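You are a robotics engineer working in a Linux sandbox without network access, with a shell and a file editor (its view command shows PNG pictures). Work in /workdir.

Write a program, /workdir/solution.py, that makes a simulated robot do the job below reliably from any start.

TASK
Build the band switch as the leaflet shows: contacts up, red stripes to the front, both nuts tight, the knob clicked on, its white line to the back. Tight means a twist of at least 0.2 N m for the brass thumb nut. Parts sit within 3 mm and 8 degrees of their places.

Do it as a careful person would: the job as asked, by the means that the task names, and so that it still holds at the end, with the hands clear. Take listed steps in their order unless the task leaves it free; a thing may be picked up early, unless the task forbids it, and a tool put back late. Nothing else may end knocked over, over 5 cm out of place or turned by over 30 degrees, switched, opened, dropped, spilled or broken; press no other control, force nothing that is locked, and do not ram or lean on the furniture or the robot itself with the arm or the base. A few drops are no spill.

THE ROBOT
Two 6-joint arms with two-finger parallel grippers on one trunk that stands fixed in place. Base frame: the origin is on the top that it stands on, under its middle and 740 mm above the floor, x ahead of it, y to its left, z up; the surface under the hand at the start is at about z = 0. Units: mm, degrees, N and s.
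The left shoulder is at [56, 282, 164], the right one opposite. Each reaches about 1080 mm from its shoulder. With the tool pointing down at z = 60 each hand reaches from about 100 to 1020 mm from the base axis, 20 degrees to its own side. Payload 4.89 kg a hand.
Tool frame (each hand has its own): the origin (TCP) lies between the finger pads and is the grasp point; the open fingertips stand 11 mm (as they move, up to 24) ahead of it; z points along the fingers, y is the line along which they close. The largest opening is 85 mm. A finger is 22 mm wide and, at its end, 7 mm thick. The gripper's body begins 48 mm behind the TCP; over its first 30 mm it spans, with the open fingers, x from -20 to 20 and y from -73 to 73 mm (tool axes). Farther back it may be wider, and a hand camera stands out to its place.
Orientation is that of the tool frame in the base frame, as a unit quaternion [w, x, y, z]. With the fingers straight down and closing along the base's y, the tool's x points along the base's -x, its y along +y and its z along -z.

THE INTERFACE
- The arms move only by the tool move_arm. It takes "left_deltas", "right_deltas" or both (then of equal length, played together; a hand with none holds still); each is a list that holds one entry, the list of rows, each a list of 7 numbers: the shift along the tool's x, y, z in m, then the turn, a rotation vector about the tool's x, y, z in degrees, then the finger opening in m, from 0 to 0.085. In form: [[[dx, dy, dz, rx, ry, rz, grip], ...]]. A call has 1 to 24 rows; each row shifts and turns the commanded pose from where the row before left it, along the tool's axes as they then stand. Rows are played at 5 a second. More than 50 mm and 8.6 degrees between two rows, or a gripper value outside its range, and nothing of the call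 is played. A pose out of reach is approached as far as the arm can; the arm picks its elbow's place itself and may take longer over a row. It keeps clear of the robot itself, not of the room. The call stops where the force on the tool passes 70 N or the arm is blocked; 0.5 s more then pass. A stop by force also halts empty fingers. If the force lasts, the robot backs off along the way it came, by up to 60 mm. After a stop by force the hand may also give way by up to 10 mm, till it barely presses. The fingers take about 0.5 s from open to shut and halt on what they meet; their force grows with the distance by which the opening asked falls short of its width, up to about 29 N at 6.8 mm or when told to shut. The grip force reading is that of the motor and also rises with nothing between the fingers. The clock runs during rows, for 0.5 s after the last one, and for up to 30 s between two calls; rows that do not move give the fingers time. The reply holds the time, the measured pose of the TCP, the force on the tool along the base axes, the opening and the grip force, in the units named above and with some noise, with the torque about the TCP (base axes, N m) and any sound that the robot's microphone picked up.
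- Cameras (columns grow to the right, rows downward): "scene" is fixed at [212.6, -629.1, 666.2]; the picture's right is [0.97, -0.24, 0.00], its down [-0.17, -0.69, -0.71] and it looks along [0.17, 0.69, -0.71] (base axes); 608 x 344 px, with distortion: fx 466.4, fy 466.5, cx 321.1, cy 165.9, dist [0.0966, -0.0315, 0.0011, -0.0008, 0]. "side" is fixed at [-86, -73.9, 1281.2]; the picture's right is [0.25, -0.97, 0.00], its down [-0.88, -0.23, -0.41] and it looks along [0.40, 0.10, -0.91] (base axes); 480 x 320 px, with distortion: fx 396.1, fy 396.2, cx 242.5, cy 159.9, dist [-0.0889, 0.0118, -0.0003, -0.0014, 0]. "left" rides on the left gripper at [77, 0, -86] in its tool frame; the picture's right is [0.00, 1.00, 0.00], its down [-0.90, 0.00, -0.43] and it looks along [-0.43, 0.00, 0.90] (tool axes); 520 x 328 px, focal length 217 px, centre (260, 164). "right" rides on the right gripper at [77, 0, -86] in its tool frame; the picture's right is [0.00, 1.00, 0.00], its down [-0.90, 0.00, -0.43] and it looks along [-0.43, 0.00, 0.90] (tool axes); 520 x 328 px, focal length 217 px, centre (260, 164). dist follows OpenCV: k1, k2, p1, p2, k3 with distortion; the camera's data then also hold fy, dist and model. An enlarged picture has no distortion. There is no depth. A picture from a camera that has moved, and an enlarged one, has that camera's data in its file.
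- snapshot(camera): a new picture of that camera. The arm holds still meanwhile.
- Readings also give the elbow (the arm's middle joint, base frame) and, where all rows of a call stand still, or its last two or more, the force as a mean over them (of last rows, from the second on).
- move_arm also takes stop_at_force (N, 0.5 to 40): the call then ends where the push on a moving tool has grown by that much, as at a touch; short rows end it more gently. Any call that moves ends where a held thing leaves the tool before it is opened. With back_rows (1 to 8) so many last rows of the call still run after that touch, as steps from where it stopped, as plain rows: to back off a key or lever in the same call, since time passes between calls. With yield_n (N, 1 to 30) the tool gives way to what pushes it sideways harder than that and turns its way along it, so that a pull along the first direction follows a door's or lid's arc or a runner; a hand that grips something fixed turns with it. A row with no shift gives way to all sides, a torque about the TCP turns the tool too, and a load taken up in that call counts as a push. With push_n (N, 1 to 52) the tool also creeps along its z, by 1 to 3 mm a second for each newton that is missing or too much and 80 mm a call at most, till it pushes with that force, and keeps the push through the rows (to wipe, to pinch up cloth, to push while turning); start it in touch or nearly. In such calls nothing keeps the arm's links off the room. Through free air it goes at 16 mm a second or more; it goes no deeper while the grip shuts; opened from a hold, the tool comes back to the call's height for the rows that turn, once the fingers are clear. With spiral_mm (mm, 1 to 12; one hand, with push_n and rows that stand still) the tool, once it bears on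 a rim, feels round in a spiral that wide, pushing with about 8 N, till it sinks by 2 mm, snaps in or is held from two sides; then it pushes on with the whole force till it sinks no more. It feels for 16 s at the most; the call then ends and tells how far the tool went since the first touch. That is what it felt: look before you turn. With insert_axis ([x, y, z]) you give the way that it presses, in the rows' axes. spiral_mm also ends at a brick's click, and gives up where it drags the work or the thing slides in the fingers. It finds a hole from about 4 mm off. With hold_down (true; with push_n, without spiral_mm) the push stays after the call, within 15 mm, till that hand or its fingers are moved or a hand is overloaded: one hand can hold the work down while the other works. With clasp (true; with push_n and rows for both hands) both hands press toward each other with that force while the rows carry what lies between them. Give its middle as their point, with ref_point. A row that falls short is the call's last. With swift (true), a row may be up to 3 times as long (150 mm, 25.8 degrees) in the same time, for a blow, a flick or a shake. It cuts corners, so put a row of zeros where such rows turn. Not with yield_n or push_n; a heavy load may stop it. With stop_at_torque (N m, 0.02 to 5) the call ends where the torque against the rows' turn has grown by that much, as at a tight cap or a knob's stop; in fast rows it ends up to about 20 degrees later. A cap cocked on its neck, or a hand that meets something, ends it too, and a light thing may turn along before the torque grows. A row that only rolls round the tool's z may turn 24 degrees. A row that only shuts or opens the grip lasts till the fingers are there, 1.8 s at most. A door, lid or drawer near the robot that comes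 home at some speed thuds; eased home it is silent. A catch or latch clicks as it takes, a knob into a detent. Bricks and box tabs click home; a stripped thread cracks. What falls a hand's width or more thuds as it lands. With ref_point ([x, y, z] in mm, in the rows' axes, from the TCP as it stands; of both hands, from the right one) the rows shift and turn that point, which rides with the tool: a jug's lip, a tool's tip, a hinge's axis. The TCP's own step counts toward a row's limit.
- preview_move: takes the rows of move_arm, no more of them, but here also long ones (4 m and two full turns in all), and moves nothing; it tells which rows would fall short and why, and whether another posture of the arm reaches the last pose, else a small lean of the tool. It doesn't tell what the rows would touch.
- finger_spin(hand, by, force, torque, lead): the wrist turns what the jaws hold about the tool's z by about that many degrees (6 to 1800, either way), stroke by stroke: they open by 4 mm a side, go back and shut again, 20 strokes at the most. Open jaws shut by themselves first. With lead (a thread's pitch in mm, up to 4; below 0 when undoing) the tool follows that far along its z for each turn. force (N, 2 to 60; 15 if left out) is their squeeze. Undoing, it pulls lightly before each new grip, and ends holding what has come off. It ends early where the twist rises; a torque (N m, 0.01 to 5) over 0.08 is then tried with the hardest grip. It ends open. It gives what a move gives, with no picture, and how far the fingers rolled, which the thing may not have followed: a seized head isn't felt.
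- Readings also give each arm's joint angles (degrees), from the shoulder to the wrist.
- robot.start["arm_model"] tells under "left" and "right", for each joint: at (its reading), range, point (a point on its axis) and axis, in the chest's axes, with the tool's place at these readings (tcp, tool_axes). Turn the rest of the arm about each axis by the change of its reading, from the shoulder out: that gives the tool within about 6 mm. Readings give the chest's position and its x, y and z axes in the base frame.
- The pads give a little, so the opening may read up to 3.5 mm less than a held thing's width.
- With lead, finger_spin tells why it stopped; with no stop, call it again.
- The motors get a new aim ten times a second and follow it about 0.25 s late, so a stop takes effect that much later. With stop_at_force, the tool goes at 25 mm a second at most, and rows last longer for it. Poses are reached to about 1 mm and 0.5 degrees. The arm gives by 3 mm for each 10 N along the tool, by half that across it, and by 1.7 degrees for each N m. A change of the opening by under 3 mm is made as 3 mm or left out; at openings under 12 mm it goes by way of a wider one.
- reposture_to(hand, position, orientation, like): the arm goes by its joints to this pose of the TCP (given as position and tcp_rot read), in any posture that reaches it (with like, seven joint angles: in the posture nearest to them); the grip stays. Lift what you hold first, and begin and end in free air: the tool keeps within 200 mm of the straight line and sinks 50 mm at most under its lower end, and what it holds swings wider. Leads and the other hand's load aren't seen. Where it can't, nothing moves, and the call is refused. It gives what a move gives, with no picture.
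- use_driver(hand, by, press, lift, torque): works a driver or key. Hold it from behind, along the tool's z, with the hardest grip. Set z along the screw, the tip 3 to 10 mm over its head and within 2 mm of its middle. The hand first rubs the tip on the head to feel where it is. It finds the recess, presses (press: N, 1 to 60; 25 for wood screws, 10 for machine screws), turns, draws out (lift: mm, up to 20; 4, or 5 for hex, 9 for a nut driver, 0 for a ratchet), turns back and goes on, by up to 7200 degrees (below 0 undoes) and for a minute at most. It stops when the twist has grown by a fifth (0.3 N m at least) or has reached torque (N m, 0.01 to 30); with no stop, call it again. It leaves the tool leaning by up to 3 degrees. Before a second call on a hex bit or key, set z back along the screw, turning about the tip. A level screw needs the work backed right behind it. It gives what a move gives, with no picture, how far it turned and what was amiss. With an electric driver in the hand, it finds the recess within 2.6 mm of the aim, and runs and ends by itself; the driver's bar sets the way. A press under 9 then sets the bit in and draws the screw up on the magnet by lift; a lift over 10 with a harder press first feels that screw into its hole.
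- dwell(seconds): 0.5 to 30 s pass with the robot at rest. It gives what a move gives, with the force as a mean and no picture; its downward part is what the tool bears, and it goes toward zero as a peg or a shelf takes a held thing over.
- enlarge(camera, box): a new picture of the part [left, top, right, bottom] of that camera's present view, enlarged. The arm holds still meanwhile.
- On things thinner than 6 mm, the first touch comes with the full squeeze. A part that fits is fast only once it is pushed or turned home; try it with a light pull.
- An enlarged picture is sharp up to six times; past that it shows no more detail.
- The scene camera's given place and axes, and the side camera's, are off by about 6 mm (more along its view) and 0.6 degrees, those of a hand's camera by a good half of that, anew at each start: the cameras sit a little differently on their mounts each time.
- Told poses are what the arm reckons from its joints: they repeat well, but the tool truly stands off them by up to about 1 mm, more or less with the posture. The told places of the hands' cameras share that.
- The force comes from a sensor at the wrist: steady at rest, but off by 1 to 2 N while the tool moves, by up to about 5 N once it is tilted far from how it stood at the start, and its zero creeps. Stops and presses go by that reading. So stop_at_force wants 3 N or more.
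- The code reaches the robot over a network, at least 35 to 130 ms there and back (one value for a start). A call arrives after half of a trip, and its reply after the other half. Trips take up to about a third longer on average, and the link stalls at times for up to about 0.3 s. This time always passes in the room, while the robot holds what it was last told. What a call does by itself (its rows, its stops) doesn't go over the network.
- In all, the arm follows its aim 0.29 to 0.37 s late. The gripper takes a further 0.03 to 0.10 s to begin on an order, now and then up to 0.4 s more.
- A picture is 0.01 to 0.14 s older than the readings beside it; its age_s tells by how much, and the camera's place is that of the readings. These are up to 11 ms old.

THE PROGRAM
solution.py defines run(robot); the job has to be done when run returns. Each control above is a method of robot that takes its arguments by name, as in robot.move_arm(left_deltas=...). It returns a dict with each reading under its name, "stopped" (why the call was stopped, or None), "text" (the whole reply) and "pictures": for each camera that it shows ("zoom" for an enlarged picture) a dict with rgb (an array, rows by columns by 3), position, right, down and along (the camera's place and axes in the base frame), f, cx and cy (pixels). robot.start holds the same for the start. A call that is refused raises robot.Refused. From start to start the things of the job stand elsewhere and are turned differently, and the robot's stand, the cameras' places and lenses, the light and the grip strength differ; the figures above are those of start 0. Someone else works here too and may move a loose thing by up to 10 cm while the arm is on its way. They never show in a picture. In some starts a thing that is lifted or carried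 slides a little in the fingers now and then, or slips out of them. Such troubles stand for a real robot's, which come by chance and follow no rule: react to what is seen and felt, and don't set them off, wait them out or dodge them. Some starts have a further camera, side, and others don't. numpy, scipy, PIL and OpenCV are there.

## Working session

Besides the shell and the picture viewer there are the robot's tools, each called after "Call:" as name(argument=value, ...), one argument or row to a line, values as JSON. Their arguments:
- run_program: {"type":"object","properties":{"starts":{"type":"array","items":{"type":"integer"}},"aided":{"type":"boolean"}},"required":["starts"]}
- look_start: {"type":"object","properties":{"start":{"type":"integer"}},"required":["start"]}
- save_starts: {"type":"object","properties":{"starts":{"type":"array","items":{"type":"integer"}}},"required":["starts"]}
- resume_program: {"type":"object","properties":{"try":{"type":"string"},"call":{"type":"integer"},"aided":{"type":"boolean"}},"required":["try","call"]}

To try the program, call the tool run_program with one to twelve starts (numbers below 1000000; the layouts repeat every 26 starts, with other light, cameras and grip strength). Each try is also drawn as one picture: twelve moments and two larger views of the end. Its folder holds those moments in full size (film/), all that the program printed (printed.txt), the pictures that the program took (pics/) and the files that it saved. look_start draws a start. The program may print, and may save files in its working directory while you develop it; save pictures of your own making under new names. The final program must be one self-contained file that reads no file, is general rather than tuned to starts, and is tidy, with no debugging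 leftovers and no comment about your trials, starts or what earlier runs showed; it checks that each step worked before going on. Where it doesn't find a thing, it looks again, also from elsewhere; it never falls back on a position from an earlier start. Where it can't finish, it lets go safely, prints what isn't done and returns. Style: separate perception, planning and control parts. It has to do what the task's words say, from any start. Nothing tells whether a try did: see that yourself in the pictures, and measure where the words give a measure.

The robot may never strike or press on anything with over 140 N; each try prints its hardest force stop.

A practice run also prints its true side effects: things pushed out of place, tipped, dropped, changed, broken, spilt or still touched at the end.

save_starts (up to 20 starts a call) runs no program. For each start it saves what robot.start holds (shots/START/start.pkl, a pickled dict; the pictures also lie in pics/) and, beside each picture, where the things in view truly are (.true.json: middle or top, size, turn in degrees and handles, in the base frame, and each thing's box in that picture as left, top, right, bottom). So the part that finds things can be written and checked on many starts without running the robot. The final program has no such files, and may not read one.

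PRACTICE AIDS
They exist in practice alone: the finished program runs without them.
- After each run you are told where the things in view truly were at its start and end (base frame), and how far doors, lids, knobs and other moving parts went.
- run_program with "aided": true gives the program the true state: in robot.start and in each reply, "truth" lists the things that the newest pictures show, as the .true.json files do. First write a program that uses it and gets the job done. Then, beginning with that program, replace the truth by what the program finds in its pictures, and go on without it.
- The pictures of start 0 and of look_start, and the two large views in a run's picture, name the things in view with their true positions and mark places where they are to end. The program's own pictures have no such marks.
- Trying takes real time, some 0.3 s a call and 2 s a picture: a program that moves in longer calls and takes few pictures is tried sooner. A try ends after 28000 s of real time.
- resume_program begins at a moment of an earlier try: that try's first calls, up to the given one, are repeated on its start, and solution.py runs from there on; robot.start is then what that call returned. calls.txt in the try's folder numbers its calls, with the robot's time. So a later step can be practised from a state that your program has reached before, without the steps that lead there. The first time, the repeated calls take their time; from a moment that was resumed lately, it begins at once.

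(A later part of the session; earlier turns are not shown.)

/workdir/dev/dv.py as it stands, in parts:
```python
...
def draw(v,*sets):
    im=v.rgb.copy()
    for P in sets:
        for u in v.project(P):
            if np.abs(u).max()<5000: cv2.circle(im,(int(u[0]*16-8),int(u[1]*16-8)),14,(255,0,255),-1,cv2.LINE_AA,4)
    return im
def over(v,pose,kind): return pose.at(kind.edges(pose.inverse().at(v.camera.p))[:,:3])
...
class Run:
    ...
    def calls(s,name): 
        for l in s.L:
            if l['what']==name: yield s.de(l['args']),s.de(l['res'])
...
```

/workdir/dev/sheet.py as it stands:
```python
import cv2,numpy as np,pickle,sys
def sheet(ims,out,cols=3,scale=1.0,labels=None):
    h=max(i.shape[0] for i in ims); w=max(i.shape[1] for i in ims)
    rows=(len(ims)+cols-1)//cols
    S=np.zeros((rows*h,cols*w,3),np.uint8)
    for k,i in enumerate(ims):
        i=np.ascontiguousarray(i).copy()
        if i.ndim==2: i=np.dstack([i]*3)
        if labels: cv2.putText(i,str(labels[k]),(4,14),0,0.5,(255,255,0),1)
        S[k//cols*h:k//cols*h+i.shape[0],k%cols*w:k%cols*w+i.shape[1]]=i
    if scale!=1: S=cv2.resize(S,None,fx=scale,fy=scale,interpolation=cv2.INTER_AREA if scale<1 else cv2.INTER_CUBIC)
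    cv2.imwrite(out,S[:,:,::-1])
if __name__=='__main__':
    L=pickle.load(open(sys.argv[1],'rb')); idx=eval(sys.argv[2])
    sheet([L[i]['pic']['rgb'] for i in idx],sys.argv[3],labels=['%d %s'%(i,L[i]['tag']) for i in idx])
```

```bash
cd /workdir; cat > dev/tr.sh <<'E'
#!/bin/bash
# compact trace
sed -e "s/move_arm //; s/{'stop_at_force': \([0-9]*\)}/sf\1/; s/STOP the push on the tool[^[]*/STOP /; s/ T \[[^]]*\]//; s/  */ /g; s/\[ /[/g" runs/$1/trace.txt | grep -v "find_parts\|calibrate\|find_frame" | cut -c1-${2:-170}
E
chmod +x dev/tr.sh; dev/tr.sh 014_start13 | head -150
```

```text
[65 70] DO short brass spacer on the right rod
[66 70] choose (<right take -90 place -90 cost 0.5 lean 35>, <short brass spacer [480.65 -121.51 8. ] yaw 0.0 tilt 0.0 q0.83>)
[68 82] close v13 <short brass spacer [480.08 -120.99 8. ] yaw 0.0 tilt 0.0 q0.87> [-0.57 0.53 0. ]
[72 87] right sf6 p [479.8, -129.8, 35.0] F [-0.3, -1.1, 0.1] gap 30.4 0.0 
[76 93] held v14 short brass spacer shift [-0.39 -0.36 1.1 ] turn [0. 0. -0.] q 0.84
[81 103] right sf6 p [300.4, 1.6, 73.1] F [-0.6, -0.8, -0.4] gap 13.4 27.2 
[82 107] right sf6 p [300.7, 2.0, 41.0] F [-1.0, -0.4, 2.1] gap 13.4 28.0 
[82 107] lower True
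[85 110] track v15 [-0.32 0.06 0. ] 0.34
[85 110] DO short brass spacer on the left rod
[86 110] choose (<right take 90 place 90 cost 0.0 lean 35>, <short brass spacer [425.29 -121.63 8. ] yaw 0.0 tilt 0.0 q0.74>)
[89 118] close v16 <short brass spacer [425.87 -121.19 8. ] yaw 0.0 tilt 0.0 q0.90> [0.58 0.44 0. ]
[93 123] right sf6 p [426.3, -112.6, 36.2] F [-0.2, -0.2, -0.7] gap 29.4 0.1 
[97 129] held v17 short brass spacer shift [0.39 -0.68 -0.57] turn [0. 0. -0.] q 0.84
[102 140] right sf6 p [299.3, 100.0, 74.6] F [0.2, 0.2, -1.3] gap 14.1 28.1 
[103 144] right sf6 p [299.1, 99.5, 42.1] F [-0.9, -0.4, 2.1] gap 14.1 27.6 
[103 144] lower True
[106 147] track v18 [0.54 0.02 0. ] 0.23
[106 147] DO white wafer
[108 152] preview left hand would fall short: row 5 (row 5: the arm would meet the robot's body; short by 19.0 mm and 0.0 degrees; another posture of the arm reaches th
[109 152] choose (<left take -76 place -90 cost 1.7 lean 35>, <white wafer [349.22 234.17 18. ] yaw 14.0 tilt 0.0 q0.79>)
[111 156] close v19 <white wafer [349.9 234.07 18. ] yaw 14.2 tilt 0.0 q1.00> [0.68 -0.1 0. ]
[113 159] left sf6 p [351.5, 227.9, 32.9] F [0.5, 0.7, 2.0] gap 72.3 0.1 
[117 165] held v20 white wafer shift [0.49 -3.43 1.54] turn [0.14 -0.63 -0.22] q 0.90
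[121 169] held v21 white wafer shift [0.04 0. -0.06] turn [-0.15 -0.32 -0.05] q 0.89
[126 179] left sf6 p [298.9, 47.6, 72.6] F [0.4, 0.7, 1.6] gap 56.0 27.7 
[127 182] left sf6 p [298.7, 47.3, 57.5] F [0.9, 0.0, 1.8] gap 56.0 27.3 
[127 182] lower True
[130 184] track v22 [0.24 -0.06 0. ] -0.17
[130 184] DO long white spacer on the right rod
[132 191] choose (<right take -90 place -90 cost 0.5 lean 35>, <long white spacer [480.69 -171.59 8. ] yaw 0.0 tilt 0.0 q0.75>)
[134 196] close v23 <long white spacer [480.46 -171. 8. ] yaw 0.0 tilt 0.0 q0.94> [-0.23 0.58 0. ]
[136 199] right sf6 p [480.5, -179.9, 36.0] F [-1.1, -1.2, 0.4] gap 30.1 0.0 
[140 205] held v24 long white spacer shift [-0.5 -0.18 0.26] turn [0. -0. -0.] q 0.86
[145 213] right sf6 p [301.0, 1.6, 104.4] F [-1.3, -1.3, 0.5] gap 14.1 28.5 STOP stopped in row 11 (right hand): the force on the tool changed by as much as was asked; th
[148 216] right sf6 p [301.0, 2.1, 104.6] F [-0.9, -1.1, 1.0] gap 14.1 27.5 STOP stopped in row 4 (right hand): the force on the tool changed by as much as was asked; the
[151 224] right sf6 p [300.7, 1.3, 60.3] F [-1.6, -1.2, 3.7] gap 14.1 28.0 
[151 224] lower True
[154 227] track v25 [-0.78 -0.03 0. ] 0.18
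[154 227] DO long white spacer on the left rod
[155 227] choose (<right take 90 place 90 cost 0.0 lean 35>, <long white spacer [425.84 -171.52 8. ] yaw 0.0 tilt 0.0 q0.72>)
[158 235] close v26 <long white spacer [426.55 -171.65 8. ] yaw 0.0 tilt 0.0 q0.97> [0.71 -0.13 0. ]
[162 240] right sf6 p [426.9, -162.8, 36.2] F [-0.4, -0.3, -0.6] gap 30.1 0.0 
[166 247] held v27 long white spacer shift [0.5 -0.29 0.02] turn [-0. -0. -0.] q 0.90
[171 254] right sf6 p [299.0, 100.0, 104.7] F [0.3, -0.6, 0.3] gap 14.1 27.9 STOP stopped in row 11 (right hand): the force on the tool changed by as much as was asked; t
[174 258] right sf6 p [298.5, 99.6, 105.0] F [0.0, -0.4, 0.6] gap 14.1 27.4 STOP stopped in row 4 (right hand): the force on the tool changed by as much as was asked; the
[177 261] right sf6 p [298.6, 99.6, 105.0] F [-0.1, 0.1, 0.1] gap 14.1 27.8 STOP stopped in row 4 (right hand): the force on the tool changed by as much as was asked; the
[180 268] right sf6 p [300.0, 99.7, 60.6] F [-0.4, -0.8, 1.9] gap 14.1 27.7 
[180 268] lower True
[183 271] track v28 [0.48 0.34 0. ] -0.08
[183 271] DO brown wafer
[185 276] preview left hand would fall short: row 5, 6 (row 5: the arm would meet the robot's body; short by 111.0 mm and 0.0 degrees; another posture of the arm reache
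[186 276] choose (<left take -76 place -90 cost 2.0 lean 20>, <brown wafer [264.37 212.14 18. ] yaw 14.2 tilt 0.0 q0.76>)
[188 280] close v29 <brown wafer [264.29 212.87 18. ] yaw 14.2 tilt 0.0 q0.92> [-0.08 0.73 0. ]
[192 286] left sf6 p [265.4, 210.1, 32.6] F [0.5, 0.1, 0.9] gap 72.3 0.0 
[196 292] held v30 brown wafer shift [0.47 -0.44 0.16] turn [-0.04 0.04 -0.1 ] q 0.86
[201 302] left sf6 p [299.1, 46.5, 74.7] F [0.3, 0.1, 0.5] gap 56.0 28.1 
[202 304] left sf6 p [298.7, 45.9, 67.7] F [0.8, 2.0, 1.8] gap 56.0 27.7 
[202 304] lower True
[205 307] track v31 [0.41 -0.73 0. ] -0.04
[205 307] DO long white spacer on the right rod
[207 312] choose (<right take -90 place -90 cost 0.5 lean 35>, <long white spacer [426.13 -71.44 8. ] yaw 0.0 tilt 0.0 q0.67>)
[209 317] close v32 <long white spacer [424.63 -71.57 8. ] yaw 0.0 tilt 0.0 q0.93> [-1.5 -0.13 0. ]
[213 322] right sf6 p [424.7, -80.5, 35.7] F [-0.5, -1.3, -0.5] gap 30.1 0.1 
[217 328] held v33 long white spacer shift [-0.28 0.24 0.55] turn [-0. -0. -0.] q 0.93
[222 337] right sf6 p [301.0, 0.9, 85.1] F [-2.0, -1.6, 5.0] gap 14.1 28.2 
[222 337] lower True
[225 340] track v34 [-0.88 0.25 0. ] 0.16
[225 340] DO long white spacer on the left rod
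[226 340] choose (<right take 90 place 90 cost 0.0 lean 35>, <long white spacer [480.07 -71.53 8. ] yaw 0.0 tilt 0.0 q0.66>)
[229 347] close v35 <long white spacer [480.54 -71.11 8. ] yaw 0.0 tilt 0.0 q0.92> [0.47 0.41 0. ]
[231 350] right sf6 p [481.1, -62.4, 35.7] F [-0.5, 0.1, -0.2] gap 30.1 0.2 
[235 356] held v36 long white spacer shift [0.4 0.36 0.59] turn [-0. 0. 0.] q 0.94
[240 364] right sf6 p [298.9, 99.2, 104.5] F [-0.3, -0.8, 0.4] gap 13.4 27.9 STOP stopped in row 11 (right hand): the force on the tool changed by as much as was asked; t
[243 367] right sf6 p [299.2, 99.3, 104.4] F [0.3, -0.7, 0.5] gap 13.4 27.3 STOP stopped in row 4 (right hand): the force on the tool changed by as much as was asked; the
[246 371] right sf6 p [298.6, 98.4, 104.4] F [-0.2, -0.2, 0.3] gap 13.4 27.8 STOP stopped in row 4 (right hand): the force on the tool changed by as much as was asked; th
[249 376] right sf6 p [299.8, 99.7, 85.0] F [-0.8, -0.6, 4.0] gap 13.4 27.6 
[249 376] lower True
[252 379] track v37 [0.73 0.45 0. ] -0.11
[252 379] DO dial plate
[254 384] choose (<left take -76 place -90 cost 0.2 lean 35>, <dial plate [434.54 255.66 18. ] yaw 14.2 tilt 0.0 q0.72>)
[256 388] close v38 <dial plate [435.28 254.92 18. ] yaw 14.2 tilt 0.0 q1.00> [0.74 -0.74 0. ]
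[258 391] left sf6 p [436.8, 248.8, 32.9] F [1.4, 0.3, 1.4] gap 72.3 0.0 
[262 397] held v39 dial plate shift [0.42 0.68 -0.1 ] turn [-0.05 -0.02 -0.05] q 0.85
[267 406] left sf6 p [299.5, 43.3, 92.7] F [0.4, 1.1, 4.1] gap 56.0 28.1 
[267 406] lower True
[270 408] track v40 [0.23 -0.2 0. ] 0.07
[270 408] DO thumb nut on the right rod
[272 414] preview right hand would fall short: row 5 (row 5: the arm would meet the robot's body; short by 41.0 mm and 0.0 degrees; another posture of the arm reaches t
[273 414] preview right hand would fall short: row 5, 6 (row 5: the arm would meet the robot's body; short by 72.0 mm and 0.0 degrees; another posture of the arm reache
[274 414] preview right hand would fall short: row 5, 6 (row 5: the arm would meet the robot's body; short by 69.0 mm and 0.0 degrees; another posture of the arm reache
[275 414] choose (<right take -75 place -90 cost 0.7 lean 35>, <thumb nut [184.35 -41.33 0. ] yaw 0.0 tilt 0.0 q0.73>)
[277 419] close v41 <thumb nut [182.93 -43.35 0. ] yaw 0.0 tilt 0.0 q0.87> [-1.41 -2.01 0. ]
[281 424] right sf6 p [185.9, -52.2, 26.8] F [-0.7, -1.1, -0.3] gap 41.6 0.0 
[285 430] held v42 thumb nut shift [-0.45 0.93 0.24] turn [1. 0. 0.01] q 0.95
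[290 437] right sf6 p [300.6, 1.6, 112.7] F [-3.0, -2.3, 3.5] gap 25.3 27.5 
[290 437] lower True
[293 440] track v43 [-0.65 0.17 0. ] -0.01
[298 448] right sf6 p [300.1, 10.4, 111.8] F [-0.5, -0.5, 0.0] gap 37.1 0.2 
[299 511] finger_spin right {'hand': 'right', 'by': 1800, 'force': 15, 'torque': 0.3, 'lead': 0.8} p [300.0, 10.7, 109.6] F [-0.6, -0.5, 0.0] gap 38.1 0.0 920.0
[300 573] finger_spin right {'hand': 'right', 'by': 1800, 'force': 15, 'torque': 0.3, 'lead': 0.8} p [299.2, 10.5, 107.5] F [0.1, -0.6, -0.3] gap 38.1 0.0 900.0
[301 618] finger_spin right {'hand': 'right', 'by': 1800, 'force': 15, 'torque': 0.3, 'lead': 0.8} p [298.7, 10.7, 107.1] F [-0.3, -0.4, 0.1] gap 35.8 0.0 STOP the twist 
[302 620] DO thumb nut on the left rod
[303 620] choose (<right take 105 place 90 cost 0.2 lean 35>, <thumb nut [234.31 -120.11 0. ] yaw 0.0 tilt 0.0 q0.69>)
[305 625] close v44 <thumb nut [234.21 -121.51 0. ] yaw 0.0 tilt 0.0 q0.88> [-0.11 -1.4 0. ]
[307 628] right sf6 p [231.7, -113.7, 27.5] F [0.0, -0.1, -1.0] gap 40.6 0.1 
[311 634] held v45 thumb nut shift [0.4 -0.89 -0.66] turn [-1. -0. -0.] q 0.86
[316 640] right sf6 p [299.5, 100.1, 113.6] F [-1.0, -3.8, 2.5] gap 25.0 27.7 
[316 640] lower True
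[319 644] track v46 [-0.31 -0.04 0. ] -0.47
[324 651] right sf6 p [299.7, 90.7, 111.6] F [0.0, -0.6, -0.2] gap 36.8 0.1 
[325 717] finger_spin right {'hand': 'right', 'by': 1800, 'force': 15, 'torque': 0.3, 'lead': 0.8} p [299.8, 90.6, 109.7] F [-0.1, -0.3, 0.1] gap 38.1 0.0 1090.0
[326 779] finger_spin right {'hand': 'right', 'by': 1800, 'force': 15, 'torque': 0.3, 'lead': 0.8} p [299.3, 90.2, 107.3] F [-0.3, -1.1, -0.4] gap 35.8 0.0 900.0
[327 813] finger_spin right {'hand': 'right', 'by': 1800, 'force': 15, 'torque': 0.3, 'lead': 0.8} p [300.6, 90.3, 107.2] F [0.1, -0.6, -0.3] gap 35.8 0.1 STOP the twist 
[328 814] DO knob
[329 814] choose (<right take 105 place 90 cost 0.2 lean 35>, <knob [204.97 -213.76 0. ] yaw 15.0 tilt 0.0 q0.77>)
[331 819] close v47 <knob [205.89 -215.15 0. ] yaw 13.4 tilt 0.0 q0.72> [0.92 -1.39 0. ]
[333 822] right sf6 p [204.1, -206.8, 26.3] F [0.3, -0.4, -1.3] gap 46.1 0.1 
[337 829] held v48 knob shift [0.91 4.11 0.97] turn [12. -0.08 0.06] q 0.64
[341 833] held v49 knob shift [-0.09 4. -0.46] turn [11. -0.1 0.36] q 0.56
[345 837] held v50 knob shift [-0.05 5.98 1.9 ] turn [16.01 -0.67 2.91] q 0.33
[345 837] TROUBLE in line_up the knob was not made out in the fingers
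[347 844] right sf5 p [203.2, -206.7, 25.9] F [0.1, -0.7, -0.6] gap 30.1 27.8 STOP stopped in row 11 (right hand): the force on the tool changed by as much as was asked; 
[362 854] choose (<right take 104 place 90 cost 0.2 lean 35>, <knob [205.14 -213.37 0. ] yaw 13.6 tilt 0.0 q0.72>)
[364 860] close v53 <knob [205.6 -214.64 0. ] yaw 13.0 tilt 0.0 q0.72> [0.47 -1.27 0. ]
[368 866] right sf6 p [204.4, -206.6, 27.3] F [0.2, -0.4, -1.0] gap 44.2 0.0 
[372 873] held v54 knob shift [0.86 8.33 0.6 ] turn [23. -0.24 0.73] q 0.55
[374 875] held v55 knob shift [-0.19 1.67 0.79] turn [5. -0.23 3.24] q 0.42
[378 879] held v56 knob shift [0.06 2.69 1.11] turn [4.99 -0.33 -1.56] q 0.41
[383 885] right sf6 p [300.0, 61.1, 129.0] F [0.8, -0.6, -1.4] gap 30.1 28.1 STOP stopped in row 5 (right hand): the force on the tool changed by as much as was asked; th
[386 888] right sf6 p [299.4, 60.6, 129.1] F [0.8, -0.6, -1.9] gap 30.1 27.6 STOP stopped in row 4 (right hand): the force on the tool changed by as much as was asked; th
[389 892] right sf6 p [299.9, 60.0, 129.1] F [0.5, -0.2, -1.6] gap 30.1 27.6 STOP stopped in row 4 (right hand): the force on the tool changed by as much as was asked; th
[392 895] right sf6 p [299.3, 61.3, 128.8] F [0.7, -0.5, -1.7] gap 30.1 27.9 STOP stopped in row 4 (right hand): the force on the tool changed by as much as was asked; th
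[395 898] right sf6 p [299.0, 60.2, 129.1] F [0.4, -0.7, -1.4] gap 30.1 28.0 STOP stopped in row 4 (right hand): the force on the tool changed by as much as was asked; th
[398 901] right sf6 p [301.0, 59.9, 129.1] F [1.0, -0.7, -1.9] gap 30.1 27.8 STOP stopped in row 4 (right hand): the force on the tool changed by as much as was asked; th
[401 905] right sf6 p [299.4, 62.6, 128.3] F [0.8, -0.2, -2.0] gap 30.1 28.1 STOP stopped in row 4 (right hand): the force on the tool changed by as much as was asked; th
[404 908] right sf6 p [299.6, 59.3, 129.1] F [0.1, -0.4, -2.0] gap 30.1 28.2 STOP stopped in row 3 (right hand): the force on the tool changed by as much as was asked; th
[407 911] right sf6 p [300.1, 60.9, 129.1] F [0.1, -0.7, -2.0] gap 30.1 27.6 STOP stopped in row 4 (right hand): the force on the tool changed by as much as was asked; th
[410 915] right sf6 p [298.9, 61.5, 128.9] F [0.3, -0.4, -2.2] gap 30.1 27.9 STOP stopped in row 4 (right hand): the force on the tool changed by as much as was asked; th
[413 918] right sf6 p [300.1, 58.9, 129.0] F [0.4, 0.1, -1.9] gap 30.1 27.9 STOP stopped in row 4 (right hand): the force on the tool changed by as much as was asked; the
[416 921] right sf6 p [300.0, 62.3, 127.9] F [0.4, 0.0, -2.2] gap 30.1 27.6 STOP stopped in row 4 (right hand): the force on the tool changed by as much as was asked; the
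[419 925] right sf6 p [298.1, 59.4, 129.1] F [0.5, -0.5, -1.3] gap 30.1 27.9 STOP stopped in row 4 (right hand): the force on the tool changed by as much as was asked; th
[422 928] right sf6 p [301.4, 60.7, 129.0] F [0.2, -0.7, -1.7] gap 30.1 27.7 STOP stopped in row 4 (right hand): the force on the tool changed by as much as was asked; th
[423 929] lower False
[425 930] held v57 knob shift [0.09 1.34 -0.84] turn [3.01 -0.04 -4.38] q 0.50
[430 936] right sf6 p [299.1, 60.2, 128.6] F [1.2, -0.2, -1.9] gap 30.1 27.4 STOP stopped in row 3 (right hand): the force on the tool changed by as much as was asked; th
[433 939] right sf6 p [298.1, 60.9, 128.5] F [0.5, -0.4, -1.7] gap 30.1 27.5 STOP stopped in row 4 (right hand): the force on the tool changed by as much as was asked; th
[436 942] right sf6 p [298.9, 59.7, 128.7] F [-0.1, -0.5, -1.8] gap 30.1 28.2 STOP stopped in row 4 (right hand): the force on the tool changed by as much as was asked; t
[439 946] right sf6 p [300.0, 60.6, 128.6] F [0.6, -0.5, -2.0] gap 30.1 27.7 STOP stopped in row 4 (right hand): the force on the tool changed by as much as was asked; th
[442 949] right sf6 p [297.9, 59.9, 128.6] F [0.5, -0.7, -1.8] gap 30.1 28.0 STOP stopped in row 4 (right hand): the force on the tool changed by as much as was asked; th
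```

```bash
cd /workdir; for s in 1 5 6 8 22; do echo == $s; dev/tr.sh 014_start$s | grep "held" | grep -v knob | sed 's/.*held //; s/ spacer//; s/shift //; s/turn //' | paste -sd'|' | cut -c1-1100; done; dev/tr.sh 014_start1 150 | sed -n '/DO dial/,/DO knob/p' | sed 's/STOP.*/STOP/' | head -60; dev/tr.sh 014_start6 330 | tail -8
```

```text
== 1
v14 short brass [-0.07 -0.25 -0.14] [-0. -0. -0.] q 0.84|v17 short brass [0.11 1.54 0.01] [8. 0.02 -0.02] q 0.89|v18 short brass [-0.02 1.73 0.65] [7. 0.02 -0.06] q 0.88|v19 short brass [-0.03 3.72 1.98] [14. 0.04 -0.11] q 0.49|v20 short brass [-0.17 -3.88 5.06] [-9. 0.03 -0.01] q 0.53|v21 short brass [0.14 -1.88 -5.31] [0. -0. -0.] q 0.82|v22 short brass [-0.01 -0.03 -0.07] [0. -0. -0.] q 0.81|v25 white wafer [0.15 0.16 -0.63] [-0.17 0.06 -0.08] q 0.93|v28 long white [-0.06 0.27 0.46] [0. 0. -0.] q 0.84|v31 long white [0.1 -0.09 0.34] [-0. 0. 0.] q 0.84|v34 brown wafer [0.14 0.23 -0.1 ] [0.13 0.09 0.21] q 0.92|v37 long white [0.09 -0.25 0.49] [-0. -0. 0.] q 0.88|v40 long white [-0.04 -0.43 0.24] [-0. -0. 0.] q 0.88|v43 dial plate [0.09 0.57 0.42] [0.04 -0.32 -0.43] q 0.86|v46 thumb nut [0.04 0.24 0.94] [-5. -0.04 0. ] q 0.88|v47 thumb nut [-0.01 1.17 0.19] [5. 0.04 -0.02] q 0.86|v48 thumb nut [-0.01 0.87 -0.16] [4. 0.03 0. ] q 0.88|v51 thumb nut [0.04 -0.19 -0.43] [0. -0. 0.] q 0.86
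== 5
v14 short brass [-0.11 -0.25 0.96] [-0. -0. 0.] q 0.85|v17 short brass [0.13 0.03 0.46] [0. 0. -0.] q 0.89|v20 white wafer [-0.07 0. 1.1 ] [0.48 -0.13 -0.07] q 0.86|v23 long white [-0.07 -0.84 1.45] [-0. 0. 0.] q 0.90|v26 long white [0.01 0.05 0.29] [-0. -0. -0.] q 0.89|v29 brown wafer [-0.09 0.32 0.3 ] [-0.03 0.57 0.07] q 0.85|v32 long white [-0. 0.36 0.96] [0. -0. 0.] q 0.95|v35 long white [0.08 -0.18 1.02] [0. 0. -0.] q 0.89|v38 dial plate [-0.09 0.85 -0.32] [0.5 0.42 0.04] q 0.85|v41 thumb nut [-0.16 1.47 0.45] [7. 0.04 -0. ] q 0.84|v42 thumb nut [-0. 0.08 0.9 ] [-0. 0. -0.] q 0.88|v45 thumb nut [0.13 1.45 0.09] [7. 0.04 -0.03] q 0.84|v46 thumb nut [0.03 1.35 0.62] [6. -0. -0.04] q 0.72|v47 thumb nut [-0. 1.97 1.08] [8. -0.03 0.04] q 0.66|v48 thumb nut [-0.08 0.32 2.79] [-1. -0. 0.] q 0.69|v49 thumb nut [-0.04 0.25 0.13] [1. 0. -0.] q 0.69|v50 thumb nut [0.02 0.32 0.49] [1. 0.01 0.01] q 0.65|v54 thumb nut [0.12 -0.94 -0.15] [-1. -0.01 0. ] q 0.93
== 6
v14 short brass [0.18 -0.43 -0.37] [0. -0. 0.] q 0.84|v17 short brass [-0.18 -0.12 0.64] [-0. -0. -0.] q 0.85|v20 white wafer [-0.05 0.35 0.65] [-0.08 0.36 0.08] q 0.93|v23 long white [0.04 0.47 0.18] [-0. -0. -0.] q 0.86|v26 long white [-0.06 -0.49 0.71] [0. -0. -0.] q 0.91
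== 8
v14 short brass [0.19 0.27 -0.44] [-1. -0. -0.] q 0.80|v17 short brass [-0.18 1.56 -0.43] [-2. -0.01 0. ] q 0.85|v20 white wafer [-0.09 -0.12 0.23] [-0.03 -0.02 0.07] q 0.89|v23 long white [0.11 -0.04 1.12] [0. 0. 0.] q 0.85|v26 long white [-0.23 0.1 -0.03] [0. 0. -0.] q 0.94|v29 brown wafer [-0.08 0.33 -0.59] [-0.28 -0.18 0.3 ] q 0.88|v32 long white [0.07 -0.08 0.25] [-0. 0. -0.] q 0.89|v35 long white [-0.28 -0.38 0.04] [-1. -0.01 0. ] q 0.90|v38 dial plate [-0.06 0.4 0.69] [-0.57 -0.01 0.14] q 0.91|v41 thumb nut [0.14 -0.91 -0.39] [0. -0. -0.] q 0.82|v44 thumb nut [-0.25 -0.11 -0.51] [-0. -0. -0.] q 0.93
== 22
v14 short brass [0.22 -0.37 -0.64] [0. 0. 0.] q 0.84|v17 short brass [-0.21 -0.89 -1.38] [0. -0. -0.] q 0.90|v20 white wafer [0.05 0.81 0.71] [0.14 0.17 0.14] q 0.94|v23 long white [0.07 -0.11 0.16] [-0. -0. -0.] q 0.90|v26 long white [-0.25 1.96 -0.04] [6. 0.02 0.02] q 0.78|v27 long white [0. -1.78 0.21] [-5. 0.03 -0.03] q 0.80|v28 long white [-0. 1.09 -0.05] [3. -0.01 -0.02] q 0.84|v31 brown wafer [0.06 0.34 -0.17] [0.31 -0.47 0.14] q 0.93|v34 long white [0.14 0.49 0.56] [-0. -0. 0.] q 0.91|v37 long white [-0.11 -1.53 0.67] [-1. -0. -0.01] q 0.90|v40 dial plate [0.02 -0.06 -0.31] [0.2 -0.03 0.34] q 0.93|v43 thumb nut [0.2 1.1 -0.93] [3. 0.03 -0. ] q 0.91|v46 thumb nut [-0.19 -0.22 -0.26] [-0. -0. -0.] q 0.88
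[290 414] DO dial plate
[292 419] choose (<left take -70 place -90 cost 0.2 lean 35>, <dial plate [337.27 243.3 18. ] yaw 20.2 tilt 0.0 q0.82>)
[294 423] close v42 <dial plate [337.77 243.4 18. ] yaw 20.1 tilt 0.0 q1.00> [0.5 0.1 0. ]
[298 428] left sf6 p [340.3, 237.9, 32.4] F [0.0, 0.7, 3.2] gap 72.4 0.1 
[302 434] held v43 dial plate shift [0.09 0.57 0.42] turn [0.04 -0.32 -0.43] q 0.86
[307 442] left sf6 p [299.6, 43.4, 92.4] F [0.2, 0.2, 2.9] gap 56.0 25.6 STOP
[307 442] lower True
[310 444] track v44 [0.14 -0.1 0. ] 0.10
[310 444] DO thumb nut on the right rod
[312 450] choose (<right take -90 place -90 cost 0.5 lean 35>, <thumb nut [285.9 -99.08 0. ] yaw 0.0 tilt 0.0 q0.84>)
[314 455] close v45 <thumb nut [286.43 -98.52 0. ] yaw 0.0 tilt 0.0 q0.86> [0.53 0.56 0. ]
[318 460] right sf6 p [286.5, -107.1, 26.7] F [1.4, 0.4, -0.2] gap 41.6 0.1 
[322 465] held v46 thumb nut shift [0.04 0.24 0.94] turn [-5. -0.04 0. ] q 0.88
[326 468] held v47 thumb nut shift [-0.01 1.17 0.19] turn [5. 0.04 -0.02] q 0.86
[330 472] held v48 thumb nut shift [-0.01 0.87 -0.16] turn [4. 0.03 0. ] q 0.88
[335 478] right sf6 p [299.8, 1.4, 112.7] F [0.6, 0.4, 3.3] gap 23.6 25.7 
[335 478] lower True
[338 480] track v49 [-0.3 -0.17 0. ] -0.16
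[343 487] right sf6 p [299.6, 9.8, 111.6] F [0.0, -0.4, 1.0] gap 36.8 0.0 
[344 548] finger_spin right {'hand': 'right', 'by': 1800, 'force': 15, 'torque': 0.3, 'lead': 0.8} p [299.8, 10.6, 108.9] F [0.2, -0.1, 0.8] gap 36.0 
[345 619] finger_spin right {'hand': 'right', 'by': 1800, 'force': 15, 'torque': 0.3, 'lead': 0.8} p [300.8, 10.0, 106.4] F [-0.1, -0.4, 0.7] gap 35.6
[346 651] finger_spin right {'hand': 'right', 'by': 1800, 'force': 15, 'torque': 0.3, 'lead': 0.8} p [299.8, 9.9, 105.5] F [0.4, -0.5, 0.7] gap 36.0 0
[347 652] DO thumb nut on the left rod
[348 652] choose (<right take 90 place 90 cost 0.0 lean 35>, <thumb nut [178.42 -119.65 0. ] yaw 0.0 tilt 0.0 q0.84>)
[350 657] close v50 <thumb nut [178.66 -118.99 0. ] yaw 0.0 tilt 0.0 q0.92> [0.24 0.67 0. ]
[354 662] right sf6 p [178.3, -110.4, 27.2] F [-1.3, -1.2, 2.5] gap 40.8 0.0 
[358 667] held v51 thumb nut shift [0.04 -0.19 -0.43] turn [0. -0. 0.] q 0.86
[363 673] right sf6 p [299.1, 98.2, 112.9] F [1.9, -0.9, 5.4] gap 25.6 26.0 
[363 673] lower True
[366 676] track v52 [-0.03 -0.06 0. ] -0.02
[371 684] right sf6 p [299.3, 89.4, 112.5] F [0.2, -1.0, 1.2] gap 37.6 0.1 
[372 746] finger_spin right {'hand': 'right', 'by': 1800, 'force': 15, 'torque': 0.3, 'lead': 0.8} p [300.4, 90.0, 110.2] F [0.0, -0.5, 0.9] gap 38.4 
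[373 806] finger_spin right {'hand': 'right', 'by': 1800, 'force': 15, 'torque': 0.3, 'lead': 0.8} p [299.2, 90.1, 108.3] F [0.2, -0.9, 0.9] gap 38.4 
[374 840] finger_spin right {'hand': 'right', 'by': 1800, 'force': 15, 'torque': 0.3, 'lead': 0.8} p [299.6, 89.3, 107.7] F [0.3, -0.7, 1.0] gap 38.8 
[375 841] DO knob
[189 263] preview right hand would fall short: row 3, 4, 5, 6 (row 3: the arm would meet the other arm; short by 44.0 mm and 4.0 degrees; another posture of the arm rea
[190 263] preview right hand would fall short: row 4, 5, 6, 7 (row 4: joint 6 at its end (1 is at the shoulder); short by 65.0 mm and 12.0 degrees; another posture of t
[191 263] preview right hand would fall short: row 4, 5 (row 4: the arm would meet the other arm; short by 106.0 mm and 0.0 degrees; another posture of the arm reaches 
[192 263] preview right hand would fall short: row 4, 5, 6, 7 (row 4: joint 6 at its end (1 is at the shoulder); short by 65.0 mm and 12.0 degrees; another posture of t
[193 263] preview right hand would fall short: row 4, 5 (row 4: the arm would meet the other arm; short by 106.0 mm and 0.0 degrees; another posture of the arm reaches 
[194 263] preview right hand would fall short: row 4, 5, 6, 7 (row 4: joint 6 at its end (1 is at the shoulder); short by 65.0 mm and 12.0 degrees; another posture of t
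[194 263] TROUBLE in choose the brown wafer is out of reach
[194 263] TROUBLE in do the brown wafer is out of reach
```

```bash
cd /workdir; dev/tr.sh 014_start6 250 | grep preview | head -12 | sed 's/another posture.*//'; dev/tr.sh 014_start1 150 | sed -n '/DO knob/,$p' | sed 's/STOP.*/STOP/' | grep -v "STOP" | head -24; cat > dev/v1.py <<'E'
from dv import *
ims=[];lab=[]
for d,ids in (('014_start1',(17,18,19,20,21,46)),('014_start5',(41,45,46,47,48,50)),('014_start22',(26,27,28,37,43)),('014_start13',(48,49,54))):
    R=Run('runs/'+d); H={a[0].id:(a,r) for a,r in R.calls('held_pose')}
    for i in ids:
        a,r=H[i]; v=a[0]; ims.append(draw(v,over(v,v.tool@r[0],a[1])[::2])); lab.append('%s %d %.1f'%(d[4:],i,(v.tool@r[0]).tilt))
sheet(ims,'pics/a.png',cols=4,labels=lab,scale=.9)
E
PYTHONPATH=$PYTHONPATH:dev python dev/v1.py
```

```text
[170 260] preview left hand would fall short: row 5, 6 (row 5: the arm would meet the robot's body; short by 83.0 mm and 0.0 degrees; 
[171 260] preview left hand would fall short: row 3, 4, 5, 6, 7 (row 3: the arm would meet the robot's body; short by 20.0 mm and 6.0 degrees; 
[172 260] preview left hand would fall short: row 3, 4, 5, 6 (row 3: the arm would meet the robot's body; short by 20.0 mm and 6.0 degrees; 
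[173 260] preview left hand would fall short: row 5, 6 (row 5: the arm would meet the robot's body; short by 74.0 mm and 0.0 degrees; 
[174 260] preview left hand would fall short: row 3, 4, 5, 6, 7 (row 3: the arm would meet the robot's body; short by 14.0 mm and 3.0 degrees; 
[175 260] preview left hand would fall short: row 5, 6 (row 5: the arm would meet the robot's body; short by 83.0 mm and 0.0 degrees; 
[176 260] preview left hand would fall short: row 3, 4, 5, 6 (row 3: the arm would meet the robot's body; short by 14.0 mm and 3.0 degrees; 
[177 260] preview left hand would fall short: row 5, 6 (row 5: the arm would meet the robot's body; short by 87.0 mm and 0.0 degrees; 
[178 260] preview left hand would fall short: row 5, 6 (row 5: the arm would meet the robot's body; short by 74.0 mm and 0.0 degrees; 
[179 260] preview left hand would fall short: row 3, 4 (row 3: the arm would meet the robot's body; short by 107.0 mm and 0.0 degrees; 
[180 260] preview left hand would fall short: row 3, 4 (row 3: the arm would meet the robot's body; short by 107.0 mm and 0.0 degrees; 
[181 260] preview left hand would fall short: row 5, 6 (row 5: the arm would meet the robot's body; short by 87.0 mm and 0.0 degrees; 
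[375 841] DO knob
[376 841] choose (<right take 90 place 90 cost 0.0 lean 35>, <knob [312.67 -180.36 0. ] yaw 0.1 tilt 0.0 q0.79>)
[378 846] close v53 <knob [313.35 -179.76 0. ] yaw -3.8 tilt 0.0 q0.74> [0.68 0.59 0. ]
[382 851] right sf6 p [314.4, -171.8, 27.0] F [-0.8, -1.6, 2.6] gap 46.0 0.1 
[386 858] held v54 knob shift [0.55 -2.32 -0.52] turn [-6. -0.02 -0.36] q 0.65
[390 861] held v55 knob shift [-0.03 0.07 0.21] turn [0.01 0. -0.55] q 0.66
[435 909] lower False
[437 911] held v56 knob shift [0.09 -0.17 1.15] turn [-0. 0. 0.46] q 0.68
[482 960] lower False
[484 962] held v57 knob shift [-0.1 0.18 -1.09] turn [0.01 0. -0.14] q 0.68
[529 1011] lower False
[532 1018] right sf5 p [313.2, -171.8, 27.1] F [-2.0, -2.0, 5.2] gap 30.0 25.5 
[547 1028] choose (<right take 88 place 90 cost 0.0 lean 35>, <knob [312.56 -180.66 0. ] yaw -2.2 tilt 0.0 q0.72>)
[549 1034] close v60 <knob [312.48 -180.34 0. ] yaw -4.6 tilt 0.0 q0.71> [-0.09 0.32 0. ]
[551 1037] right sf6 p [313.0, -172.0, 27.4] F [-1.3, -1.1, 2.1] gap 44.0 0.0 
[555 1043] held v61 knob shift [0.53 -2.37 -1.38] turn [-6. -0.03 0.05] q 0.66
[559 1046] held v62 knob shift [0.17 -0.12 0.83] turn [0. -0. -0.09] q 0.66
[604 1096] lower False
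[606 1098] held v63 knob shift [-0.02 0.04 -0.07] turn [0. 0. 0.07] q 0.66
[651 1147] lower False
[653 1149] held v64 knob shift [0.02 0.04 -0.05] turn [0. -0. 0.19] q 0.65
[698 1198] lower False
[716 1215] choose (<right take 86 place 90 cost 0.0 lean 35>, <knob [312.72 -179.93 0. ] yaw -4.5 tilt 0.0 q0.78>)
[718 1221] close v67 <knob [313.45 -179.8 0. ] yaw -4.6 tilt 0.0 q0.71> [0.72 0.12 0. ]
```

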